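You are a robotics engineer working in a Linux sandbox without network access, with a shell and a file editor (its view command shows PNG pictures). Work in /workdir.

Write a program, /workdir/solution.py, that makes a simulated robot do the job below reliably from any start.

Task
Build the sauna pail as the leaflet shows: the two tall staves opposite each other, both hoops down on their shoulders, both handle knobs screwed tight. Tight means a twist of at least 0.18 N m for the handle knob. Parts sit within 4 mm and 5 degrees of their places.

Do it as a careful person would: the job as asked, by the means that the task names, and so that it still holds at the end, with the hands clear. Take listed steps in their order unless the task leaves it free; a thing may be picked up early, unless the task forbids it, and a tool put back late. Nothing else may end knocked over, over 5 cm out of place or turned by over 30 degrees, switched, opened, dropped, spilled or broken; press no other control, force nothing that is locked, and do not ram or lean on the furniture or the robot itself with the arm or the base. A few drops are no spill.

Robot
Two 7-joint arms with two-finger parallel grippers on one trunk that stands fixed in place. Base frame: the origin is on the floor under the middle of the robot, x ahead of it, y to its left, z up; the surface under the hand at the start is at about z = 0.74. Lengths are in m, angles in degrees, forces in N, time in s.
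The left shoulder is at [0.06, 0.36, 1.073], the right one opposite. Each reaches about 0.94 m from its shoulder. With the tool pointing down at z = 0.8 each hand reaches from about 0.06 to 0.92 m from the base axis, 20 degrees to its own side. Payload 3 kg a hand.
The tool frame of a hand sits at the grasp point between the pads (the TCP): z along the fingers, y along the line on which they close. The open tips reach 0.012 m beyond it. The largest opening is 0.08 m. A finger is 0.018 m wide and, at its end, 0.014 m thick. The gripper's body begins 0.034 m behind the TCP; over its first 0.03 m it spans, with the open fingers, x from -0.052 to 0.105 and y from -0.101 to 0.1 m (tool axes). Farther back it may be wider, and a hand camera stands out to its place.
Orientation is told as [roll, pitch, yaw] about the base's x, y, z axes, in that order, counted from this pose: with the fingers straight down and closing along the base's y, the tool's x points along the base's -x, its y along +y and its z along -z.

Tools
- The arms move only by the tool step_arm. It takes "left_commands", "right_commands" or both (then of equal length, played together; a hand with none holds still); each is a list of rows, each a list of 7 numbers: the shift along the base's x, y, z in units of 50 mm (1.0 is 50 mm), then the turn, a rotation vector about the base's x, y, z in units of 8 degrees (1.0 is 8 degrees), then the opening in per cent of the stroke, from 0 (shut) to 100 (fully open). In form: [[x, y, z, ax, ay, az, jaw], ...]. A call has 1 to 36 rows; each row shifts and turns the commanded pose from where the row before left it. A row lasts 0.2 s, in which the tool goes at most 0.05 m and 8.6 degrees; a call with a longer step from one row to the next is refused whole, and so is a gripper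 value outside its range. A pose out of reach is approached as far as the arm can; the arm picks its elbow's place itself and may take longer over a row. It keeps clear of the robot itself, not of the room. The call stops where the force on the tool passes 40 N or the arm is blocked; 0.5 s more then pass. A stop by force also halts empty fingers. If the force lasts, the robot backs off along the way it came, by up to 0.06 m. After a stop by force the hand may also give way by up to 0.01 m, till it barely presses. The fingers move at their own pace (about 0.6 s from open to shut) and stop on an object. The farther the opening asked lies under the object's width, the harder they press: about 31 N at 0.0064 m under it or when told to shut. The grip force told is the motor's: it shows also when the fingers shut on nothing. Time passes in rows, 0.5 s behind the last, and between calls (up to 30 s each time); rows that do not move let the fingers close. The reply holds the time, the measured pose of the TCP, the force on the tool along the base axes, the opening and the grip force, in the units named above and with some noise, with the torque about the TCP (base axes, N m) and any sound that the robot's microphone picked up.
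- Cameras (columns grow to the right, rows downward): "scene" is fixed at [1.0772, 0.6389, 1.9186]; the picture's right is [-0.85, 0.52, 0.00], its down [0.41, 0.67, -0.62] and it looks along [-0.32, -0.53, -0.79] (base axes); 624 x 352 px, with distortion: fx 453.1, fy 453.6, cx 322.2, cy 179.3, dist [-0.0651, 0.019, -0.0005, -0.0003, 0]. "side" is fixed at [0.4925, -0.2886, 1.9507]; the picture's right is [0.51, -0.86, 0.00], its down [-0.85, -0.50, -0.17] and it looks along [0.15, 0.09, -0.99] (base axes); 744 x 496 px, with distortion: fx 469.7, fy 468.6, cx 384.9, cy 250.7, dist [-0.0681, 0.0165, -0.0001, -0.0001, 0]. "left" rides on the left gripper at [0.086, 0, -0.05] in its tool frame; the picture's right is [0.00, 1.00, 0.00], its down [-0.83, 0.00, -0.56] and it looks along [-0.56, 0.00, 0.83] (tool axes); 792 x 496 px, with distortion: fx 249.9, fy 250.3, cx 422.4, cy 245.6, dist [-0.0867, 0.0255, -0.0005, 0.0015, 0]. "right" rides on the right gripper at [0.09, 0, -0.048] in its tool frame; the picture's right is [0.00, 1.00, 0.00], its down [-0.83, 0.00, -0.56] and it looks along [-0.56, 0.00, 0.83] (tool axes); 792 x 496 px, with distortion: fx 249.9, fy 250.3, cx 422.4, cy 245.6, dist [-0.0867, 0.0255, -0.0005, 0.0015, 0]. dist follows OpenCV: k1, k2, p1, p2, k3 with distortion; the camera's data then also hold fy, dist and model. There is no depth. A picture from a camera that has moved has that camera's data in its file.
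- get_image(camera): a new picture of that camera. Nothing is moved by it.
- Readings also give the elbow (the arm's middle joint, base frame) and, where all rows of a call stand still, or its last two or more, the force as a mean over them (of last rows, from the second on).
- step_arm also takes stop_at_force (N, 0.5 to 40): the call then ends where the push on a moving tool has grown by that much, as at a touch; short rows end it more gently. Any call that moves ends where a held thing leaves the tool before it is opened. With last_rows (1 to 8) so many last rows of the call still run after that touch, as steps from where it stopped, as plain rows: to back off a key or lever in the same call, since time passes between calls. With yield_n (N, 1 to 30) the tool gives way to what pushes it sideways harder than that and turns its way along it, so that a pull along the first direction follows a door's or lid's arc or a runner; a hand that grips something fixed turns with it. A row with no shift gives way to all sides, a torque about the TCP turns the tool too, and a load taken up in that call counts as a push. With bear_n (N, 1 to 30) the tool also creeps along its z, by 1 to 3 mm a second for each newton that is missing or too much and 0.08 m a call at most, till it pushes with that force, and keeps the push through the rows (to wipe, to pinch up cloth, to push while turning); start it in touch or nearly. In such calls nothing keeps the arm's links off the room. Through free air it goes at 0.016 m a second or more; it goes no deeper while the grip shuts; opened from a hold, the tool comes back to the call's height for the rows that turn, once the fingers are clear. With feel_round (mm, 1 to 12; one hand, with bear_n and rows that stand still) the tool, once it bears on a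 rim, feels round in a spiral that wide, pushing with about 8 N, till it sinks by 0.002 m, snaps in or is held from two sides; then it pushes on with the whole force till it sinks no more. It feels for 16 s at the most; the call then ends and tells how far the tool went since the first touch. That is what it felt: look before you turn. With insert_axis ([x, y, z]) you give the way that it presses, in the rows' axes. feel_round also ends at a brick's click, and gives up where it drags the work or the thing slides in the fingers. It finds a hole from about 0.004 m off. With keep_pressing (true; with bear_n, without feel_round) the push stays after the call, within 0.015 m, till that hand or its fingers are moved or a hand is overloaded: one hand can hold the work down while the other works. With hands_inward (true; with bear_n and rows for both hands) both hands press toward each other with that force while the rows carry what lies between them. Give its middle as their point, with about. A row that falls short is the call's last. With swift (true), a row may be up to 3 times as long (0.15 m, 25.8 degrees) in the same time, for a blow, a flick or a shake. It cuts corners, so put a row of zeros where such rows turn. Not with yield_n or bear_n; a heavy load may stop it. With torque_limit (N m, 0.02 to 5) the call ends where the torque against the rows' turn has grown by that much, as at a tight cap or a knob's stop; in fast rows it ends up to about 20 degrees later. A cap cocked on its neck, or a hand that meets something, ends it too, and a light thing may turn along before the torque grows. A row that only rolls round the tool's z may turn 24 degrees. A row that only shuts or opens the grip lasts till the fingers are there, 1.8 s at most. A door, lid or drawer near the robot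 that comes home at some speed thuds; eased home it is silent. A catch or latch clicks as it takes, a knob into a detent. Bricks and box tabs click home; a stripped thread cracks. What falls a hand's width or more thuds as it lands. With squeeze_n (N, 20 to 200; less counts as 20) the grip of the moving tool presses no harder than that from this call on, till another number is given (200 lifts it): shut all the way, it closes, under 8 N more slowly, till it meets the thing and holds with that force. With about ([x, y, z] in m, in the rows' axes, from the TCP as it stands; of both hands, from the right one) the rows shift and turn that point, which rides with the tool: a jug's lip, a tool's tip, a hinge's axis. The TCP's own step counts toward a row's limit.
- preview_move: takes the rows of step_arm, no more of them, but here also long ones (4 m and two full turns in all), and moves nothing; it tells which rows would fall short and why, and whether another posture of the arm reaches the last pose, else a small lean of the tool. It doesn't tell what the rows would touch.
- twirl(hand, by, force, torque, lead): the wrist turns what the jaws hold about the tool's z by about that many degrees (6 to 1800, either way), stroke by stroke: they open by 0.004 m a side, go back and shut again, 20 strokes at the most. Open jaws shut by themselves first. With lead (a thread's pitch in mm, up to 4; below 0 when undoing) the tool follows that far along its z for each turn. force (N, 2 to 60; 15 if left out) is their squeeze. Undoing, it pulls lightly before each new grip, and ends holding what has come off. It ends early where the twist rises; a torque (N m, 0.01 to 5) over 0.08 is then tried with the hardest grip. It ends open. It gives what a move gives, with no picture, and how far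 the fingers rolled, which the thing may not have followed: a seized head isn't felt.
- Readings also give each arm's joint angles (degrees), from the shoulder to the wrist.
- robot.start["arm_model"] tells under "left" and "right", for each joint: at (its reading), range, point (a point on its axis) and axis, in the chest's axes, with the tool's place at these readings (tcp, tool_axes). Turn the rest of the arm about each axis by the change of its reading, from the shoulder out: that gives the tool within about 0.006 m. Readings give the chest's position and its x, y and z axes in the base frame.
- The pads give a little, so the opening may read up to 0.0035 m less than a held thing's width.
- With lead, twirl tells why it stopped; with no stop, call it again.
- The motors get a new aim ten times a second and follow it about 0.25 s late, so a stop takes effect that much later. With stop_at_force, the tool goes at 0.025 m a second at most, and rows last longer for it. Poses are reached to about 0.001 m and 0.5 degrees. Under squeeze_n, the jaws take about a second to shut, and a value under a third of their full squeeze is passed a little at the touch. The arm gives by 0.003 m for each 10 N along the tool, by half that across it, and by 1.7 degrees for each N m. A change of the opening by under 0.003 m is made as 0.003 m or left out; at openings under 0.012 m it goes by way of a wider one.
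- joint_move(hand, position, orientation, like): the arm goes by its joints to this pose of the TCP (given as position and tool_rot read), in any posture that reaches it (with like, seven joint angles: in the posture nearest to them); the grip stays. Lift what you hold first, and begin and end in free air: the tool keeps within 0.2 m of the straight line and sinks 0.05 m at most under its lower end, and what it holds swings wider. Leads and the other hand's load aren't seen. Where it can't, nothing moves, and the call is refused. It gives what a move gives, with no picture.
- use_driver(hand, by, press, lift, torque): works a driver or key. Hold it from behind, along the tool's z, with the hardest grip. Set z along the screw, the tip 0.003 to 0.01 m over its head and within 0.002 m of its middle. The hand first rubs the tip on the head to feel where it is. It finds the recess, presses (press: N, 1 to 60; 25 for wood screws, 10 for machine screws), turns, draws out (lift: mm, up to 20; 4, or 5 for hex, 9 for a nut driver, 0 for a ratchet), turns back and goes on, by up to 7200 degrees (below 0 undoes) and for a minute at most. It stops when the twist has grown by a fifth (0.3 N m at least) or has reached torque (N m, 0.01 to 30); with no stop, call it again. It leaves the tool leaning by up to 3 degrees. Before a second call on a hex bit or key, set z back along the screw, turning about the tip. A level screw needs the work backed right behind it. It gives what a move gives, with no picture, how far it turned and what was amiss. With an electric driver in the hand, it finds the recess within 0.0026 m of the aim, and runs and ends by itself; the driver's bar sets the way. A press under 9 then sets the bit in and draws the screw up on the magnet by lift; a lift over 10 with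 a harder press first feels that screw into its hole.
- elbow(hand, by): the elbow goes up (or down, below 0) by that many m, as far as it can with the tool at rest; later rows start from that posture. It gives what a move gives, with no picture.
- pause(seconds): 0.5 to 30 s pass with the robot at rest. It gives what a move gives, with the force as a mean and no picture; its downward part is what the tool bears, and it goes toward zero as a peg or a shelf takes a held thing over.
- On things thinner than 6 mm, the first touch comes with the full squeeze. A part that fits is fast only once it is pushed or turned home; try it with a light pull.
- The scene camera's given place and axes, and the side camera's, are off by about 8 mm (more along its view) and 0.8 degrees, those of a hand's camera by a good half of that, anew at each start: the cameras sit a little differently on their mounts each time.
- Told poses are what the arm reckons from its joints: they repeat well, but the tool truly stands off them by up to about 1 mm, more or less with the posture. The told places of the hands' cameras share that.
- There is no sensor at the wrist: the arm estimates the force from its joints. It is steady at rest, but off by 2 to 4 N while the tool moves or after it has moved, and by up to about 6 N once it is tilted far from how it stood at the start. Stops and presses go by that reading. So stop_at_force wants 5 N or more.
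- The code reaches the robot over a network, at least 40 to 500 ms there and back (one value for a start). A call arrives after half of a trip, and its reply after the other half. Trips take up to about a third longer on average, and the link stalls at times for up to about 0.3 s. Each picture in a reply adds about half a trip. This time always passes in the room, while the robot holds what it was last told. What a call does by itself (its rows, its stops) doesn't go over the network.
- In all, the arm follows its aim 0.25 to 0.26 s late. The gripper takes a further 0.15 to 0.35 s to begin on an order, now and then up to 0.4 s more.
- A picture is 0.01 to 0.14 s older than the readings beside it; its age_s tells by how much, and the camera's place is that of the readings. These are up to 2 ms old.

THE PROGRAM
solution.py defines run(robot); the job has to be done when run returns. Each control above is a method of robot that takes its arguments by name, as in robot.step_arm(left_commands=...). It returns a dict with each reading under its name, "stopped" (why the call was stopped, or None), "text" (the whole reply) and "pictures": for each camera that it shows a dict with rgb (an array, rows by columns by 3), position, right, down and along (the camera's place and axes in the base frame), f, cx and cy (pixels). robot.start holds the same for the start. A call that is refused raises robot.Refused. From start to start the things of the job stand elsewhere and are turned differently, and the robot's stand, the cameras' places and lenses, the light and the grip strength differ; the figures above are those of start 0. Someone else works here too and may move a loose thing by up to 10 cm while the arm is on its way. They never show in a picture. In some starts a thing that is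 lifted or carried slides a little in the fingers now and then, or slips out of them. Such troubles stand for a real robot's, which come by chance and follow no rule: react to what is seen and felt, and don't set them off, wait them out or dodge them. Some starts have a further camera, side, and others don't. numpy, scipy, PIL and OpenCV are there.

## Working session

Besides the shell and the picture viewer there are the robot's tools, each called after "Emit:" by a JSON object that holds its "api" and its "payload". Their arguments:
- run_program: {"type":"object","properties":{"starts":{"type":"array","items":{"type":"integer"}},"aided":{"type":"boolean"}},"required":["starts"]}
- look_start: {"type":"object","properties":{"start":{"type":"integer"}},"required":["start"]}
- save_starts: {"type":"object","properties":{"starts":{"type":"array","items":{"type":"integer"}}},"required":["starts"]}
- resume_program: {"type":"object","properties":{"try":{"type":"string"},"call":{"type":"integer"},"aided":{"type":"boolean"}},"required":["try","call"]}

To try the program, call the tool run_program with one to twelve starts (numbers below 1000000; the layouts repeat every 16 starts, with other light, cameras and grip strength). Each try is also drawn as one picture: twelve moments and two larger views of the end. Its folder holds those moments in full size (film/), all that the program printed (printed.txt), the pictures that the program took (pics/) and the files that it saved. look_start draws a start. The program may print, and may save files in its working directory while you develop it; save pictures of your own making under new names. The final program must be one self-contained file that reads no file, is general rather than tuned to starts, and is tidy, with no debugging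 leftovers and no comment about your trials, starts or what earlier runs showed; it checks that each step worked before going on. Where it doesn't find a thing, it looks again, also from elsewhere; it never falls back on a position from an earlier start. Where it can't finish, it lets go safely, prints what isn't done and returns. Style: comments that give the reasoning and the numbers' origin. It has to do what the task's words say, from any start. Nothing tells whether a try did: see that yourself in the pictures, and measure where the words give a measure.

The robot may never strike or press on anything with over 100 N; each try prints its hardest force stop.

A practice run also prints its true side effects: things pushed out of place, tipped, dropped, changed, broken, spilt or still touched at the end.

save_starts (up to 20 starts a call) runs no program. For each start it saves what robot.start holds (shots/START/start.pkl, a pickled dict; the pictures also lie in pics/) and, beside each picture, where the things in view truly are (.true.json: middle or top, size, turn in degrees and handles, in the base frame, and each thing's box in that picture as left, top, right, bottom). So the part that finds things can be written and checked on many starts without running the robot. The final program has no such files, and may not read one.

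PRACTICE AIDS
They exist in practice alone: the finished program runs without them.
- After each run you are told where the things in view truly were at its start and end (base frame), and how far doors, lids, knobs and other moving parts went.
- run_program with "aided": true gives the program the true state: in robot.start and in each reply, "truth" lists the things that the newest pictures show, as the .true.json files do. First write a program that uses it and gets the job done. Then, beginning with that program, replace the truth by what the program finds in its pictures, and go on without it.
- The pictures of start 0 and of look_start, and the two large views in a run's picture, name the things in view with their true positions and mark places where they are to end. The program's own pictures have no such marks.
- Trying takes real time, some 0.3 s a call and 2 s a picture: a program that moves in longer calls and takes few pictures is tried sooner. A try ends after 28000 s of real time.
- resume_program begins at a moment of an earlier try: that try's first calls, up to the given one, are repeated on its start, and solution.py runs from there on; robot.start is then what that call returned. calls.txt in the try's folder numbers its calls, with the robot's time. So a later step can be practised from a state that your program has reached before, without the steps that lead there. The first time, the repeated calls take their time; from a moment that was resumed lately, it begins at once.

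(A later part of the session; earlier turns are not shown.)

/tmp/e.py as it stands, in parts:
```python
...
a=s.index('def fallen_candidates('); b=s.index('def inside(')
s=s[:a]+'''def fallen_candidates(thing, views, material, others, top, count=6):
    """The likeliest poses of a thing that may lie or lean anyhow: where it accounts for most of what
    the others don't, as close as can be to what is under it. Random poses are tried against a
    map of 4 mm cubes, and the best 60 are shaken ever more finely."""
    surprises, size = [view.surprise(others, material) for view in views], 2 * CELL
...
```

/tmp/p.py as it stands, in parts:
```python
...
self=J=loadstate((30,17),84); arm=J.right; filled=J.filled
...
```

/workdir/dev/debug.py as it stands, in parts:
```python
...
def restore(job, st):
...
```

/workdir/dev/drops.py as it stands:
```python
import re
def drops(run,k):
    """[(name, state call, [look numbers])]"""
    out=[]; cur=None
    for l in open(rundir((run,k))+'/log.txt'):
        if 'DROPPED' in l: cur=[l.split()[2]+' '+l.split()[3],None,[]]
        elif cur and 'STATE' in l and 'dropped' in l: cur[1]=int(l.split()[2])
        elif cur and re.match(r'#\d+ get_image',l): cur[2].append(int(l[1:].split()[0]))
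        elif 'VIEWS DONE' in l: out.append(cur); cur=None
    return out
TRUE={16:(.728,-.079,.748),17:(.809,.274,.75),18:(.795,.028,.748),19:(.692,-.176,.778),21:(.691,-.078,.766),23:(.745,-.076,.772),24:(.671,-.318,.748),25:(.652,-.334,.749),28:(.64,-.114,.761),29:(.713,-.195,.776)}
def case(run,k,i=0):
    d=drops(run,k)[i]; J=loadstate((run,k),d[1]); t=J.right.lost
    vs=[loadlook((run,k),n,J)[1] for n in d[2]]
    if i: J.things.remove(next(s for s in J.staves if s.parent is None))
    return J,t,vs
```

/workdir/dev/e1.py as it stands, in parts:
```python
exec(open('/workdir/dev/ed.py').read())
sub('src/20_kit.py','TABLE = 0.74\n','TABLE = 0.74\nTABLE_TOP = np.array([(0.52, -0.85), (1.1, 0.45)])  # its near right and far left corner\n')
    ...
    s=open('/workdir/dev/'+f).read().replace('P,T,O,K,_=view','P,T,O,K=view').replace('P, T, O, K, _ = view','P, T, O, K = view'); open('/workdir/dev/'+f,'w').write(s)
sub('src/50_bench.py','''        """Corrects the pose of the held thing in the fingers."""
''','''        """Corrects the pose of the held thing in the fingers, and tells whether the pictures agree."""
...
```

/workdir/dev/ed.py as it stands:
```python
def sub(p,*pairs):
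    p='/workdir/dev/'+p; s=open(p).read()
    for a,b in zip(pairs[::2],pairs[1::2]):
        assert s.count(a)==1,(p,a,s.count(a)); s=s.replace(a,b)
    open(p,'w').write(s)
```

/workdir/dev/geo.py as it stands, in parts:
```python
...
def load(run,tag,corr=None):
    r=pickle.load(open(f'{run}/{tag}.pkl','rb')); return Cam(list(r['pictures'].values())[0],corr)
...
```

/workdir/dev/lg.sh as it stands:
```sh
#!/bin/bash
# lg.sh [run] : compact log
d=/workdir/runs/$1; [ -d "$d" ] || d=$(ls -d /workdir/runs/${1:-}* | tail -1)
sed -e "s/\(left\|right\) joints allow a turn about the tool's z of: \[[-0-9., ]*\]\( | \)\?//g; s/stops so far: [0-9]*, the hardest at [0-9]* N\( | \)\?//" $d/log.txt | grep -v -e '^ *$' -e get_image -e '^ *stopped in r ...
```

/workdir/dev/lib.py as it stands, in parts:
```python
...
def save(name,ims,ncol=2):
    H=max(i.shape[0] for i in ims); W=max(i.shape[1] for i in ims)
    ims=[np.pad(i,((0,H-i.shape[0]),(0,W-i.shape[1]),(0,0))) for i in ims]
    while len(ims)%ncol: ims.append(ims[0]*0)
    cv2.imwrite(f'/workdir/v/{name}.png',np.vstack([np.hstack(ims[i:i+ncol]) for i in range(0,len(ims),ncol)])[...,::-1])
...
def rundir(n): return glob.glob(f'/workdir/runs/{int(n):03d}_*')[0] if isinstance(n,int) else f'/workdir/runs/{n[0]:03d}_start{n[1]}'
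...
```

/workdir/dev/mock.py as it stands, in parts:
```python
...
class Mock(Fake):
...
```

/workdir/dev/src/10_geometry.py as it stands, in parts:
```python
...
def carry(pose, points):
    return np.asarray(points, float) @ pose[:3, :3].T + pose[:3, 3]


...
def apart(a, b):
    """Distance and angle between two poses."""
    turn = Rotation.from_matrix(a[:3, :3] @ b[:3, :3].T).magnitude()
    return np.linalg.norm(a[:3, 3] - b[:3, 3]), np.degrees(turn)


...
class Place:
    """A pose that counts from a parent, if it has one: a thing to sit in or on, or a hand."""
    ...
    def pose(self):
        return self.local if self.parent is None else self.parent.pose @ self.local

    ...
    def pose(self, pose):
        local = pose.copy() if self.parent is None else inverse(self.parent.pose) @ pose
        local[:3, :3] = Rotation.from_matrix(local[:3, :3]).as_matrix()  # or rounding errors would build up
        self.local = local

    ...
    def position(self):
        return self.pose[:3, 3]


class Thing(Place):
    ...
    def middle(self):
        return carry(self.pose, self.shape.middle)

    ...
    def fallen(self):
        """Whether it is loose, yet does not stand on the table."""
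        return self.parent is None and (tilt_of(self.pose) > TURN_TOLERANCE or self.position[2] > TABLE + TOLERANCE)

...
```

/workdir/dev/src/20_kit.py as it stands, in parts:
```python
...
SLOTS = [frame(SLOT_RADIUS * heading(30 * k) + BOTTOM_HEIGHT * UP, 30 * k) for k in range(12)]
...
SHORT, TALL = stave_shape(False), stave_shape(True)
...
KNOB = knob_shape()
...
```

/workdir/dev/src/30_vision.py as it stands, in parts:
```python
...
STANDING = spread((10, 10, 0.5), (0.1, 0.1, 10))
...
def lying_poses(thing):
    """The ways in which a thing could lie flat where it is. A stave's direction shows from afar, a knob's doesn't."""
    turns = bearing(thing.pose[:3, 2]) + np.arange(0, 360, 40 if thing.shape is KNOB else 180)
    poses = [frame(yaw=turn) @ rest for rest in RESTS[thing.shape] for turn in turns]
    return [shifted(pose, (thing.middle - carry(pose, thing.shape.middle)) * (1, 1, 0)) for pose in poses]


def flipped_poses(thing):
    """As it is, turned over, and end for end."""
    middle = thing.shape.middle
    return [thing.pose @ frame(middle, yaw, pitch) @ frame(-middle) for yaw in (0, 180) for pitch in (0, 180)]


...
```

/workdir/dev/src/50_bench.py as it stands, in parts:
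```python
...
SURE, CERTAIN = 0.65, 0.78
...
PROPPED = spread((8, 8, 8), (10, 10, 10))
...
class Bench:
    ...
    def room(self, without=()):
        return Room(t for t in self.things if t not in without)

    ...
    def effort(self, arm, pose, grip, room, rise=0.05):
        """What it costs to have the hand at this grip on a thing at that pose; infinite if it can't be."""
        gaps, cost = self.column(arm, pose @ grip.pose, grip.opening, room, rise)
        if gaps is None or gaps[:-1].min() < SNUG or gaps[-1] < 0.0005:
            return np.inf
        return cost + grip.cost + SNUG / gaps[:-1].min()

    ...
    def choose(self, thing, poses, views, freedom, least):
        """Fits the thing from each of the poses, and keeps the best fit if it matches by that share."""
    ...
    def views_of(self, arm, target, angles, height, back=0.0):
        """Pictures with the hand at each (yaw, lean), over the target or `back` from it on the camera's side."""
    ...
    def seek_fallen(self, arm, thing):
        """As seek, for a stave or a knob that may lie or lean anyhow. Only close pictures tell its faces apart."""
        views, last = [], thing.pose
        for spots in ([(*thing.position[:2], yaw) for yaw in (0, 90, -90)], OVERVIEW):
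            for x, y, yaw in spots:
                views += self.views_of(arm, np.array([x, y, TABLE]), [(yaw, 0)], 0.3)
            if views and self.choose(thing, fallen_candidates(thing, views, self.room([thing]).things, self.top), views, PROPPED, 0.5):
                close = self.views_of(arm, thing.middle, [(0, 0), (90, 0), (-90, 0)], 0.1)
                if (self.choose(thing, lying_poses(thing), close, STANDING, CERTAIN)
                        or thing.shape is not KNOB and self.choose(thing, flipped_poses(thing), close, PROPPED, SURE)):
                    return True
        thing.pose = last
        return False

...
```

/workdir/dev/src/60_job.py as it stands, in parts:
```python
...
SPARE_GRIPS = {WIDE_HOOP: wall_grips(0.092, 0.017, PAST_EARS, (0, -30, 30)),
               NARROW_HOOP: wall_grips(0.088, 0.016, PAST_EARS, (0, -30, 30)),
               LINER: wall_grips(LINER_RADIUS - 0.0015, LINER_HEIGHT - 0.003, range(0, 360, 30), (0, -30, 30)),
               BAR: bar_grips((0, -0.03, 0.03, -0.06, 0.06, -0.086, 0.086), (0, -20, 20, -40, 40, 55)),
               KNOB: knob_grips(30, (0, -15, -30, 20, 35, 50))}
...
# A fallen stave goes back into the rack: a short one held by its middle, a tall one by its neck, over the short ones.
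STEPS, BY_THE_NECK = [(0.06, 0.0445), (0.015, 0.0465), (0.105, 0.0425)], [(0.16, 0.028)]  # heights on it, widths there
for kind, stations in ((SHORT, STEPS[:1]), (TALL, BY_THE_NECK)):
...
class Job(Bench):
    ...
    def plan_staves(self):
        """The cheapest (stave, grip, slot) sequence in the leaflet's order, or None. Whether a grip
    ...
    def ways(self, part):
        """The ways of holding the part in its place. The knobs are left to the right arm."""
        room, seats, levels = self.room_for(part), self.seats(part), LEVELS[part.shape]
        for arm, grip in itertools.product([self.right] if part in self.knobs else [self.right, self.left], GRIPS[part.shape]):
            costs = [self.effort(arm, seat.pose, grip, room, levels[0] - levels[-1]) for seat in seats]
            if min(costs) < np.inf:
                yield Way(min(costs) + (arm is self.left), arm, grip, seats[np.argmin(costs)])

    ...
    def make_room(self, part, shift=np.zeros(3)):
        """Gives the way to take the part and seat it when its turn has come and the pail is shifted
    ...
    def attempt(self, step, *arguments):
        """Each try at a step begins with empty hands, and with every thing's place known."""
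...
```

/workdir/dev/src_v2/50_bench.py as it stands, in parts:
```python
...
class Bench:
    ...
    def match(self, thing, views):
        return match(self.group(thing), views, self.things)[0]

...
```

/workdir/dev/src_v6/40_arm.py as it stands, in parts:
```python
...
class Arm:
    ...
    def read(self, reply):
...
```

View /workdir/v/a.png

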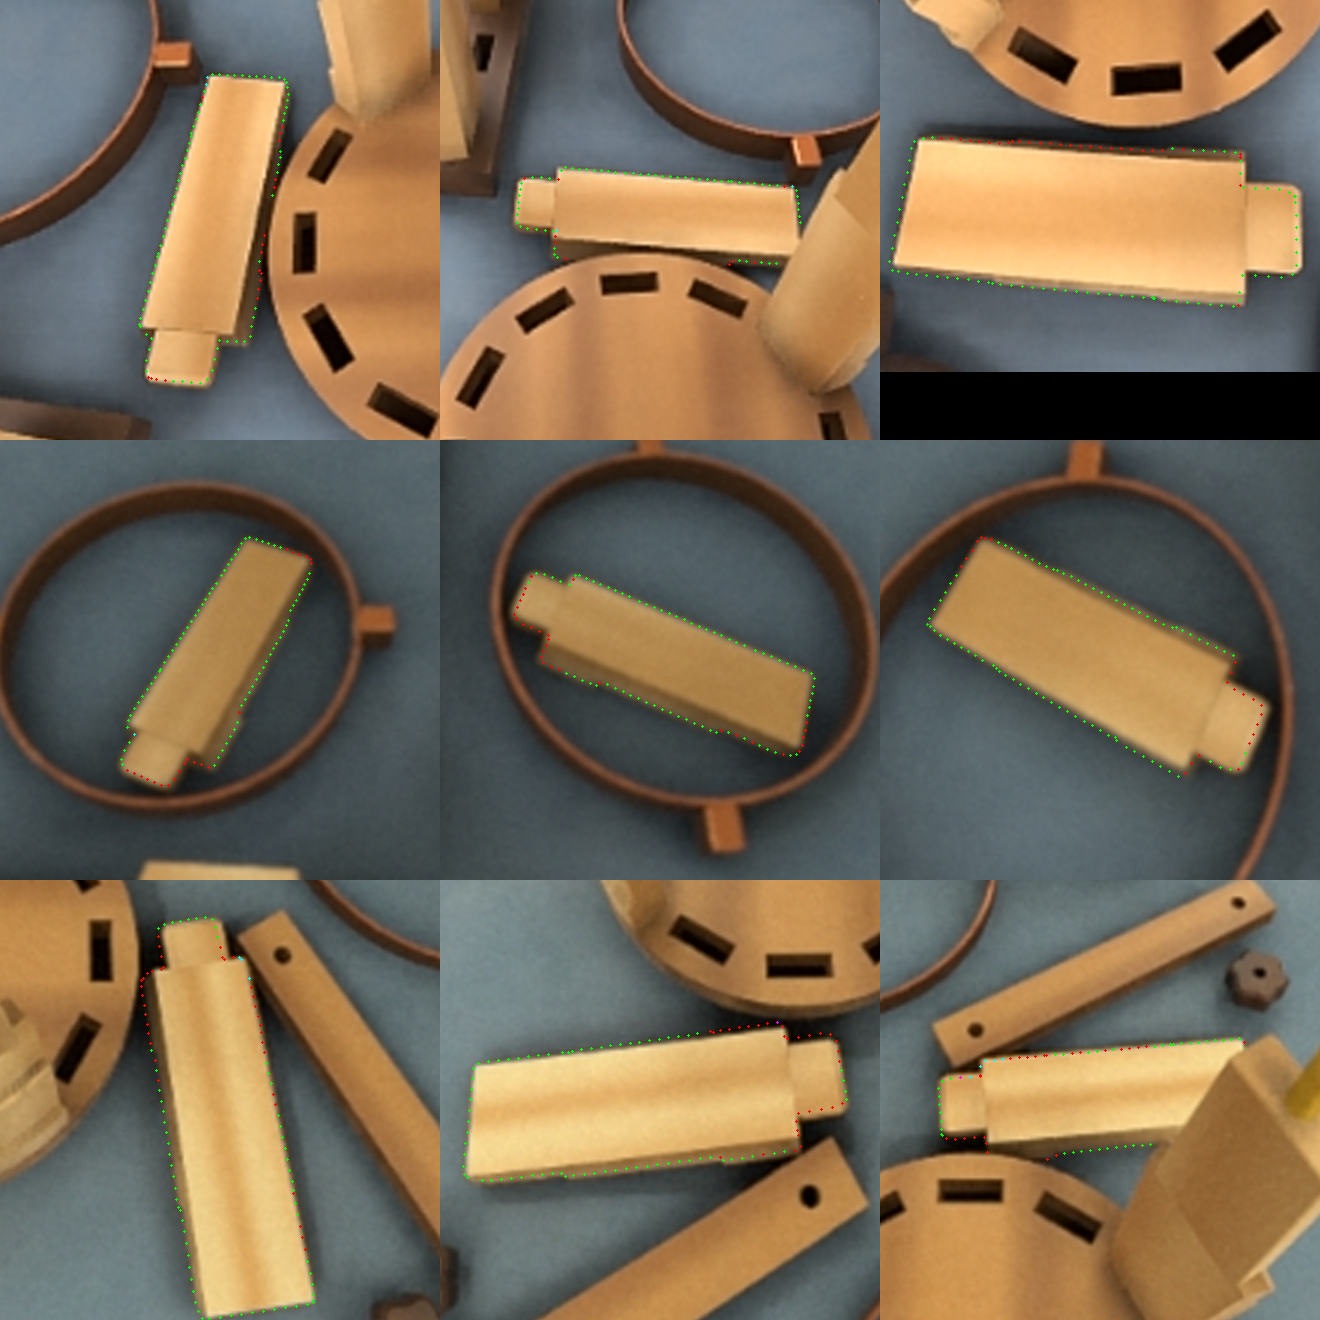

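```bash
cd /workdir; cat > /tmp/e2.py <<'EOF'
exec(open('/workdir/dev/ed.py').read())
sub('src/50_bench.py',
"""                close = self.views_of(arm, thing.middle, [(0, 0), (90, 0), (-90, 0)], 0.1)
                if (self.choose(thing, lying_poses(thing), close, STANDING, CERTAIN)
                        or thing.shape is not KNOB and self.choose(thing, flipped_poses(thing), close, PROPPED, SURE)):
                    return True
""","""                close, propped = self.views_of(arm, thing.middle, [(0, 0), (90, 0), (-90, 0)], 0.1), flipped_poses(thing)
                flat = self.choose(thing, lying_poses(thing), close, STANDING, SURE)
                least = match([thing], close, self.things)[0] + 0.1 if flat else SURE  # a freer fit has to be clearly better
                if thing.shape is not KNOB and self.choose(thing, propped, close, PROPPED, least) or flat:
                    return True
""")
sub('src/60_job.py',"(0.105, 0.0425)]","(0.105, 0.0425), (-0.01, 0.0254)]")
EOF
python /tmp/e2.py
cat > dev/t24.py <<'EOF'
# dry run of the rescue of fallen staves
import sys
ks=[int(a) for a in sys.argv[1:] if a!='v']
exec(open('/workdir/dev/mock.py').read()); exec(open('/workdir/dev/drops.py').read())
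P=pickle.load(open('/workdir/dev/fallen.pkl','rb'))
for k in ks or P:
    M=Mock(0); J=Job(M); M.job=J; restore(J,pickle.load(open(f'{rundir((38,k))}/state_{drops(38,k)[0][1]:03d}.pkl','rb'))); J.notes=[]
    t=J.right.lost; J.right.lost=None; t.pose=P[k]; t0=time.time()
    if abs(t.pose[2,0])>0.98 and t.position[2]<0.765: t.pose=min(lying_poses(t),key=lambda p:apart(p,t.pose)[1])
    try:
        J.make_room(t); J.notes.append(f'| {time.time()-t0:.0f}s')
        if t.shape is SHORT:
            for s,g,j in J.plan_staves(): s.place=Place(SLOTS[j],J.pail)
        J.attempt(J.next_stave); r='ok %d'%len(J.filled)
    except Trouble as e: r='TROUBLE '+str(e)
    print(k,r,f't={M.t:.0f} cpu={time.time()-t0:.0f} sw={M.maxsw:.0f}',' '.join(J.notes),flush=True)
EOF
(OMP_NUM_THREADS=1 timeout 500 python dev/t24.py v 16 17 18 19 21 > /tmp/a.txt 2>&1 & OMP_NUM_THREADS=1 timeout 500 python dev/t24.py v 23 24 25 28 > /tmp/b.txt 2>&1; wait); uniq -c /tmp/a.txt; uniq -c /tmp/b.txt
```

```text
      6    trouble the short stave is out of reach
      1 16 TROUBLE the short stave is out of reach t=0 cpu=8 sw=0 | 1s
      6    trouble the tall stave is out of reach
      1 17 TROUBLE the tall stave is out of reach t=0 cpu=167 sw=0 | 28s
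      1 18 ok 11 t=115 cpu=10 sw=19 move short stave(l,12cm,90,lean76) | 6s L:short stave
      1 Traceback (most recent call last):
      1   File "/workdir/dev/t24.py", line 13, in <module>
      1     for s,g,j in J.plan_staves(): s.place=Place(SLOTS[j],J.pail)
      1                  ~~~~~~~~~~~~~^^
      1 TypeError: 'NoneType' object is not iterable
      1 23 ok 12 t=110 cpu=16 sw=17 | 1s move short stave(l,18cm,150,lean-65) L:short stave
      6    trouble the short stave is out of reach
      1 24 TROUBLE the short stave is out of reach t=0 cpu=122 sw=0 | 20s
      6    trouble the short stave is out of reach
      1 25 TROUBLE the short stave is out of reach t=0 cpu=8 sw=0 | 1s
      6    trouble the short stave is out of reach
      1 28 TROUBLE the short stave is out of reach t=0 cpu=8 sw=0 | 1s
```

```bash
cd /workdir; cat > dev/t25.py <<'EOF'
import sys
ks=[int(a) for a in sys.argv[1:] if a!='v']
exec(open('/workdir/dev/mock.py').read()); exec(open('/workdir/dev/drops.py').read())
P=pickle.load(open('/workdir/dev/fallen.pkl','rb')); ims=[]
def top(J,t):
    im=np.full((520,640,3),255,np.uint8); px=lambda p:np.c_[(0.4-p[:,1])*640,(1.15-p[:,0])*640].astype(np.int32)
    for x in sorted(J.things,key=lambda x:x.middle[2]):
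        for s in x.shape.solids: cv2.fillConvexPoly(im,cv2.convexHull(px(carry(x.pose,s))),(255,0,0) if x is t else (90,60,20) if x in J.staves else (200,170,120))
    return im
for k in ks or P:
    M=Mock(0); J=Job(M); M.job=J; restore(J,pickle.load(open(f'{rundir((38,k))}/state_{drops(38,k)[0][1]:03d}.pkl','rb'))); J.notes=[]
    t=J.right.lost; J.right.lost=None; t.pose=P[k]; t0=time.time()
    if abs(t.pose[2,0])>0.98 and t.position[2]<0.765: t.pose=min(lying_poses(t),key=lambda p:apart(p,t.pose)[1])
    ims.append(top(J,t)); cv2.putText(ims[-1],str(k),(10,30),0,1,(0,0,0))
    f=lambda a,g:f"{a.name[0]}{'R' if g.pose[0,2]<0 else 'F'}{np.degrees(np.arccos(-g.pose[2,2])):.0f}{'^' if g.pose[2,0]>0 else 'v'}@{1e3*g.pose[2,3]:.0f}"
    print(k,'ways',' '.join(f(w.arm,w.grip) for w in J.ways(t) if w.grip.width>0.02))
    now=J.room([t])
    print('   spares',' '.join(f(a,g) for a in (J.right,J.left) for g in SPARE_GRIPS[t.shape] if J.effort(a,t.pose,g,now)<np.inf))
save('a',ims,3)
EOF
OMP_NUM_THREADS=1 python dev/t25.py
```

```text
16 ways rR65^@60 rR80^@60 rR65v@60 rR50v@60 rF69v@60 rF54v@60 rF69^@60 rF84^@60 lR65^@60 lR65v@60 lR50v@60 lF54v@60 lF69^@60
   spares 
17 ways rR65^@160 rR65v@160 rR50v@160 rF69v@159 rF54v@159
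   spares lR65^@60 lR80^@60 lR100^@60 lR115^@60 lR115v@60 lR100v@60 lR80v@60 lR65v@60 lR80^@105 lR100^@105 lR115^@105 lR100v@105 lR80v@105 lR100^@160 lR115^@160 lR100v@160
18 ways rR65^@60 rR80^@60 rR65v@60 rR50v@60 rF54v@60 rF69^@60 rF84^@60 lR65^@60 lR65v@60 lR50v@60 lF54v@60
   spares lF104^@60
19 ways rR65^@60 rR80^@60 rR65v@60 rR50v@60 rF69v@60 rF54v@60 rF69^@60 rF84^@60 lR65^@60 lR65v@60 lR50v@60 lF54v@60 lF69^@60
   spares 
21 ways rR65^@60 rR80^@60 rR65v@60 rR50v@60 rF69v@60 rF54v@60 rF69^@60 rF84^@60 lR50v@60 lF54v@60
   spares 
23 ways rR65^@60 rR80^@60 rR65v@60 rR50v@60 rF69v@60 rF54v@60 rF69^@60 rF84^@60 lR65^@60 lR65v@60 lR50v@60 lF54v@60
   spares 
24 ways rR65^@60 rR80^@60 rR65v@60 rR50v@60 rF54v@60 rF69^@60 lR65^@60 lR80^@60 lR65v@60 lR50v@60 lF54v@60 lF69^@60
   spares rF84v@105 rF69v@105 rF69^@105
25 ways rR65^@60 rR80^@60 rR65v@60 rR50v@60 rF69v@60 rF54v@60 rF69^@60 rF84^@60 lR65^@60 lR65v@60 lR50v@60 lF54v@60 lF69^@60
   spares 
28 ways rR65^@60 rR80^@60 rR65v@60 rR50v@60 rF69v@60 rF54v@60 rF69^@60 rF84^@60 lR65^@60 lR65v@60 lR50v@60 lF54v@60 lF69^@60
   spares 
```

View /workdir/v/a.png

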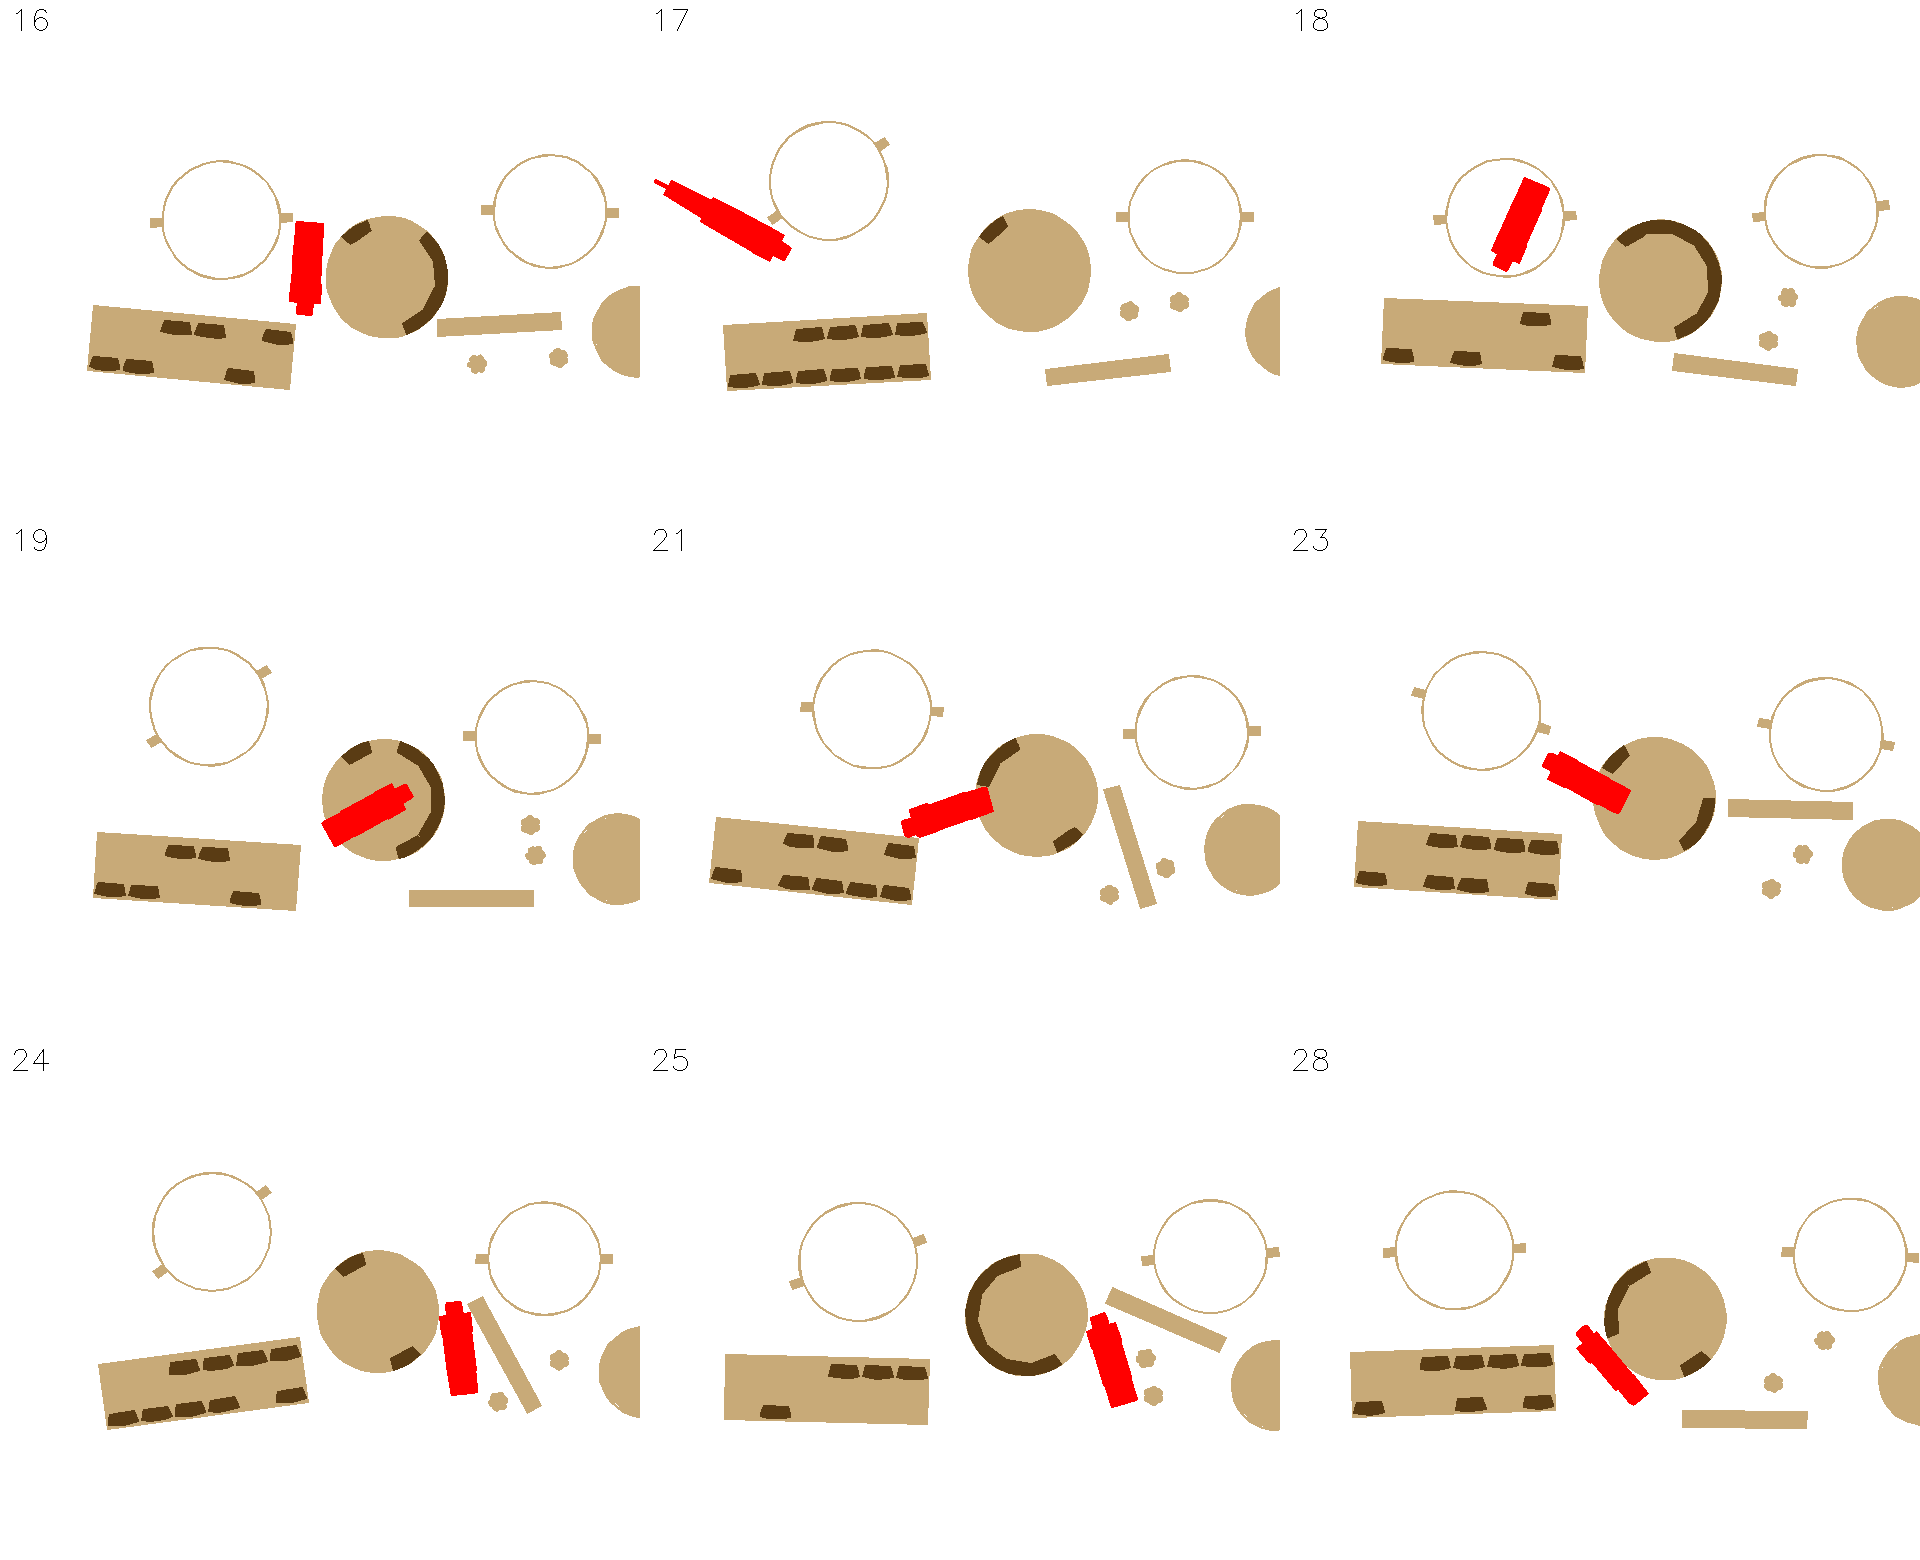

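```bash
cd /workdir; ls runs/030_start21 | grep -v -e look_ -e state_; for r in 030_start21 030_start28 032_start17; do echo == $r; dev/lg.sh $r | grep -B9 -m1 -A1 "stave is not in the fingers" | cut -c1-230; done; python - <<'EOF'
import cv2,glob,numpy as np
ims=[]
for r in ('030_start21','030_start28','032_start17'):
    fs=sorted(glob.glob(f'/workdir/runs/{r}/film/*')); print(fs[-3:]); im=cv2.imread(fs[-1]); ims.append(cv2.resize(im,(640,int(640*im.shape[0]/im.shape[1]))))
cv2.imwrite('/workdir/v/a.png',np.hstack(ims))
EOF
```

```text
calls.txt
film
film.png
log.txt
pics
printed.txt
solution.py
== 030_start21
#105 t=270.0 right rows=18 p=[0.5866, 0.1581, 0.9253] r=[0.0, 0.0, 83.9] F=[-0.8, -0.2, -1.1] w=0.036 g=0.0
 > arrived [-0.2 0.2 2.9] [0. -0.1 0.] posture (-40, 1, (0.654), ([0.25, -0.16, 1.25])) elbow [0.29 -0.2 1.24]
 > track rack ok 0.98 n=289 moved [-0.2 -0.4 -0.2] [-0.1 -0. -0.1] -> rack [617.4 128.2 741.1] yaw 173.8 tilt 0.1
#107 t=272.9 right rows=9 p=[0.5871, 0.1594, 0.8789] r=[0.0, 0.0, 83.9] F=[0.0, 2.4, 1.7] w=0.036 g=0.0
#108 t=274.4 right rows=2 p=[0.5871, 0.1593, 0.8791] r=[0.0, -0.1, 83.9] F=[0.0, 2.4, 1.8] w=0.012 g=19.7
#109 t=278.1 right rows=15 p=[0.5872, 0.1583, 1.0435] r=[0.3, 0.2, 83.9] F=[0.2, 1.6, -2.2] w=0.012 g=20.2
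 > follow short stave ok 0.98 n=52 in hand [0.2 0.8 -0.3] [0.1 -0. -0.]
#111 t=281.0 right rows=12 p=[0.6608, -0.158, 1.0455] r=[0.3, -0.4, 64.9] F=[-0.8, 1.2, 1.0] w=0.0 g=15.9 stop=row 10: the held thing left the tool
 heard: thud | row 10: the held thing left the tool
 > TROUBLE the short stave is not in the fingers
 > STATE 111 locate 
== 030_start28
 > STATE 48 next_stave 
 > PICK right tall stave [644.8 264.2 767.8] yaw -177.9 tilt 0.1 [-90. -53. 0.] [-0. 0. 0.186]
#49 t=130.4 right rows=28 p=[0.6435, 0.2633, 1.0182] r=[-0.1, -53.2, 92.5] F=[-0.7, -1.1, 1.5] w=0.0362 g=0.1
#50 t=132.5 elbow right rows=0 {'by': 0.08688418620499916} p=[0.6441, 0.2631, 1.0186] r=[-0.2, -53.2, 92.5] F=[-0.9, -0.9, 1.5] w=0.0362 g=0.0
 > arrived [2.3 0.9 0.6] [-0.1 -0.1 -0.2] posture (-88, 3, (0.681), ([0.27, -0.16, 1.22])) elbow [0.31 -0.2 1.21]
 > track rack ok 0.90 n=36 moved [2.1 1.5 0.1] [-0. -0.1 -1.] -> rack [614.7 129. 740.7] yaw -178.8 tilt 0.1
#52 t=135.4 right rows=11 p=[0.6448, 0.2618, 0.9539] r=[0.3, -52.7, 91.2] F=[-0.5, -0.7, 1.6] w=0.0362 g=0.2
#53 t=136.9 right rows=2 p=[0.6447, 0.2619, 0.9537] r=[0.3, -52.7, 90.7] F=[-0.7, -0.7, 1.0] w=0.0102 g=35.9
#54 t=139.0 right rows=15 p=[0.6453, 0.2616, 1.0554] r=[-0.1, -53.1, 91.4] F=[-1.3, 0.0, 0.7] w=0.0 g=26.8 stop=row 9: the held thing left the tool
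 > TROUBLE the tall stave is not in the fingers
 > STATE 54 locate 
== 032_start17
 > PICK right short stave [631.4 136.8 767.4] yaw -176.8 tilt 0.2 [-90. -14. 0.] [0.001 0. 0.111]
#143 t=373.3 right rows=34 p=[0.6315, 0.1364, 0.9254] r=[-0.1, -14.2, 93.3] F=[0.2, -0.9, 1.1] w=0.036 g=0.1
 > arrived [0.5 -0.7 2.] [0.1 0. -0.1] posture (-64, 1, (0.642), ([0.27, -0.19, 1.25])) elbow [0.29 -0.21 1.25]
 > track rack ok 0.97 n=174 moved [-0.4 1. 0.9] [0.2 0. -0.] -> rack [600.3 107.6 741.2] yaw -176.8 tilt 0.0
#145 t=376.2 right rows=9 p=[0.63, 0.1363, 0.88] r=[-0.1, -14.2, 92.8] F=[-0.1, -1.7, 0.7] w=0.036 g=0.2
 > FAKE SLIDE 0.02
#146 t=378.4 right rows=8 p=[0.6298, 0.1361, 0.9003] r=[-0.1, -14.2, 92.8] F=[-2.0, -1.4, -1.0] w=0.036 g=0.0
#147 t=379.9 right rows=2 p=[0.6296, 0.136, 0.9005] r=[0.1, -14.2, 92.7] F=[-2.7, -1.4, -0.1] w=0.0101 g=26.0
#148 t=381.4 right rows=14 p=[0.6302, 0.1363, 0.9498] r=[-0.2, -14.3, 92.8] F=[-0.4, -1.9, -0.5] w=0.0 g=20.5 stop=row 5: the held thing left the tool
 > TROUBLE the short stave is not in the fingers
 > STATE 148 end
['/workdir/runs/030_start21/film/09_259s.png', '/workdir/runs/030_start21/film/10_290s.png', '/workdir/runs/030_start21/film/11_329s.png']
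['/workdir/runs/030_start28/film/09_148s.png', '/workdir/runs/030_start28/film/10_168s.png', '/workdir/runs/030_start28/film/11_185s.png']
['/workdir/runs/032_start17/film/09_359s.png', '/workdir/runs/032_start17/film/10_378s.png', '/workdir/runs/032_start17/film/11_381s.png']
```

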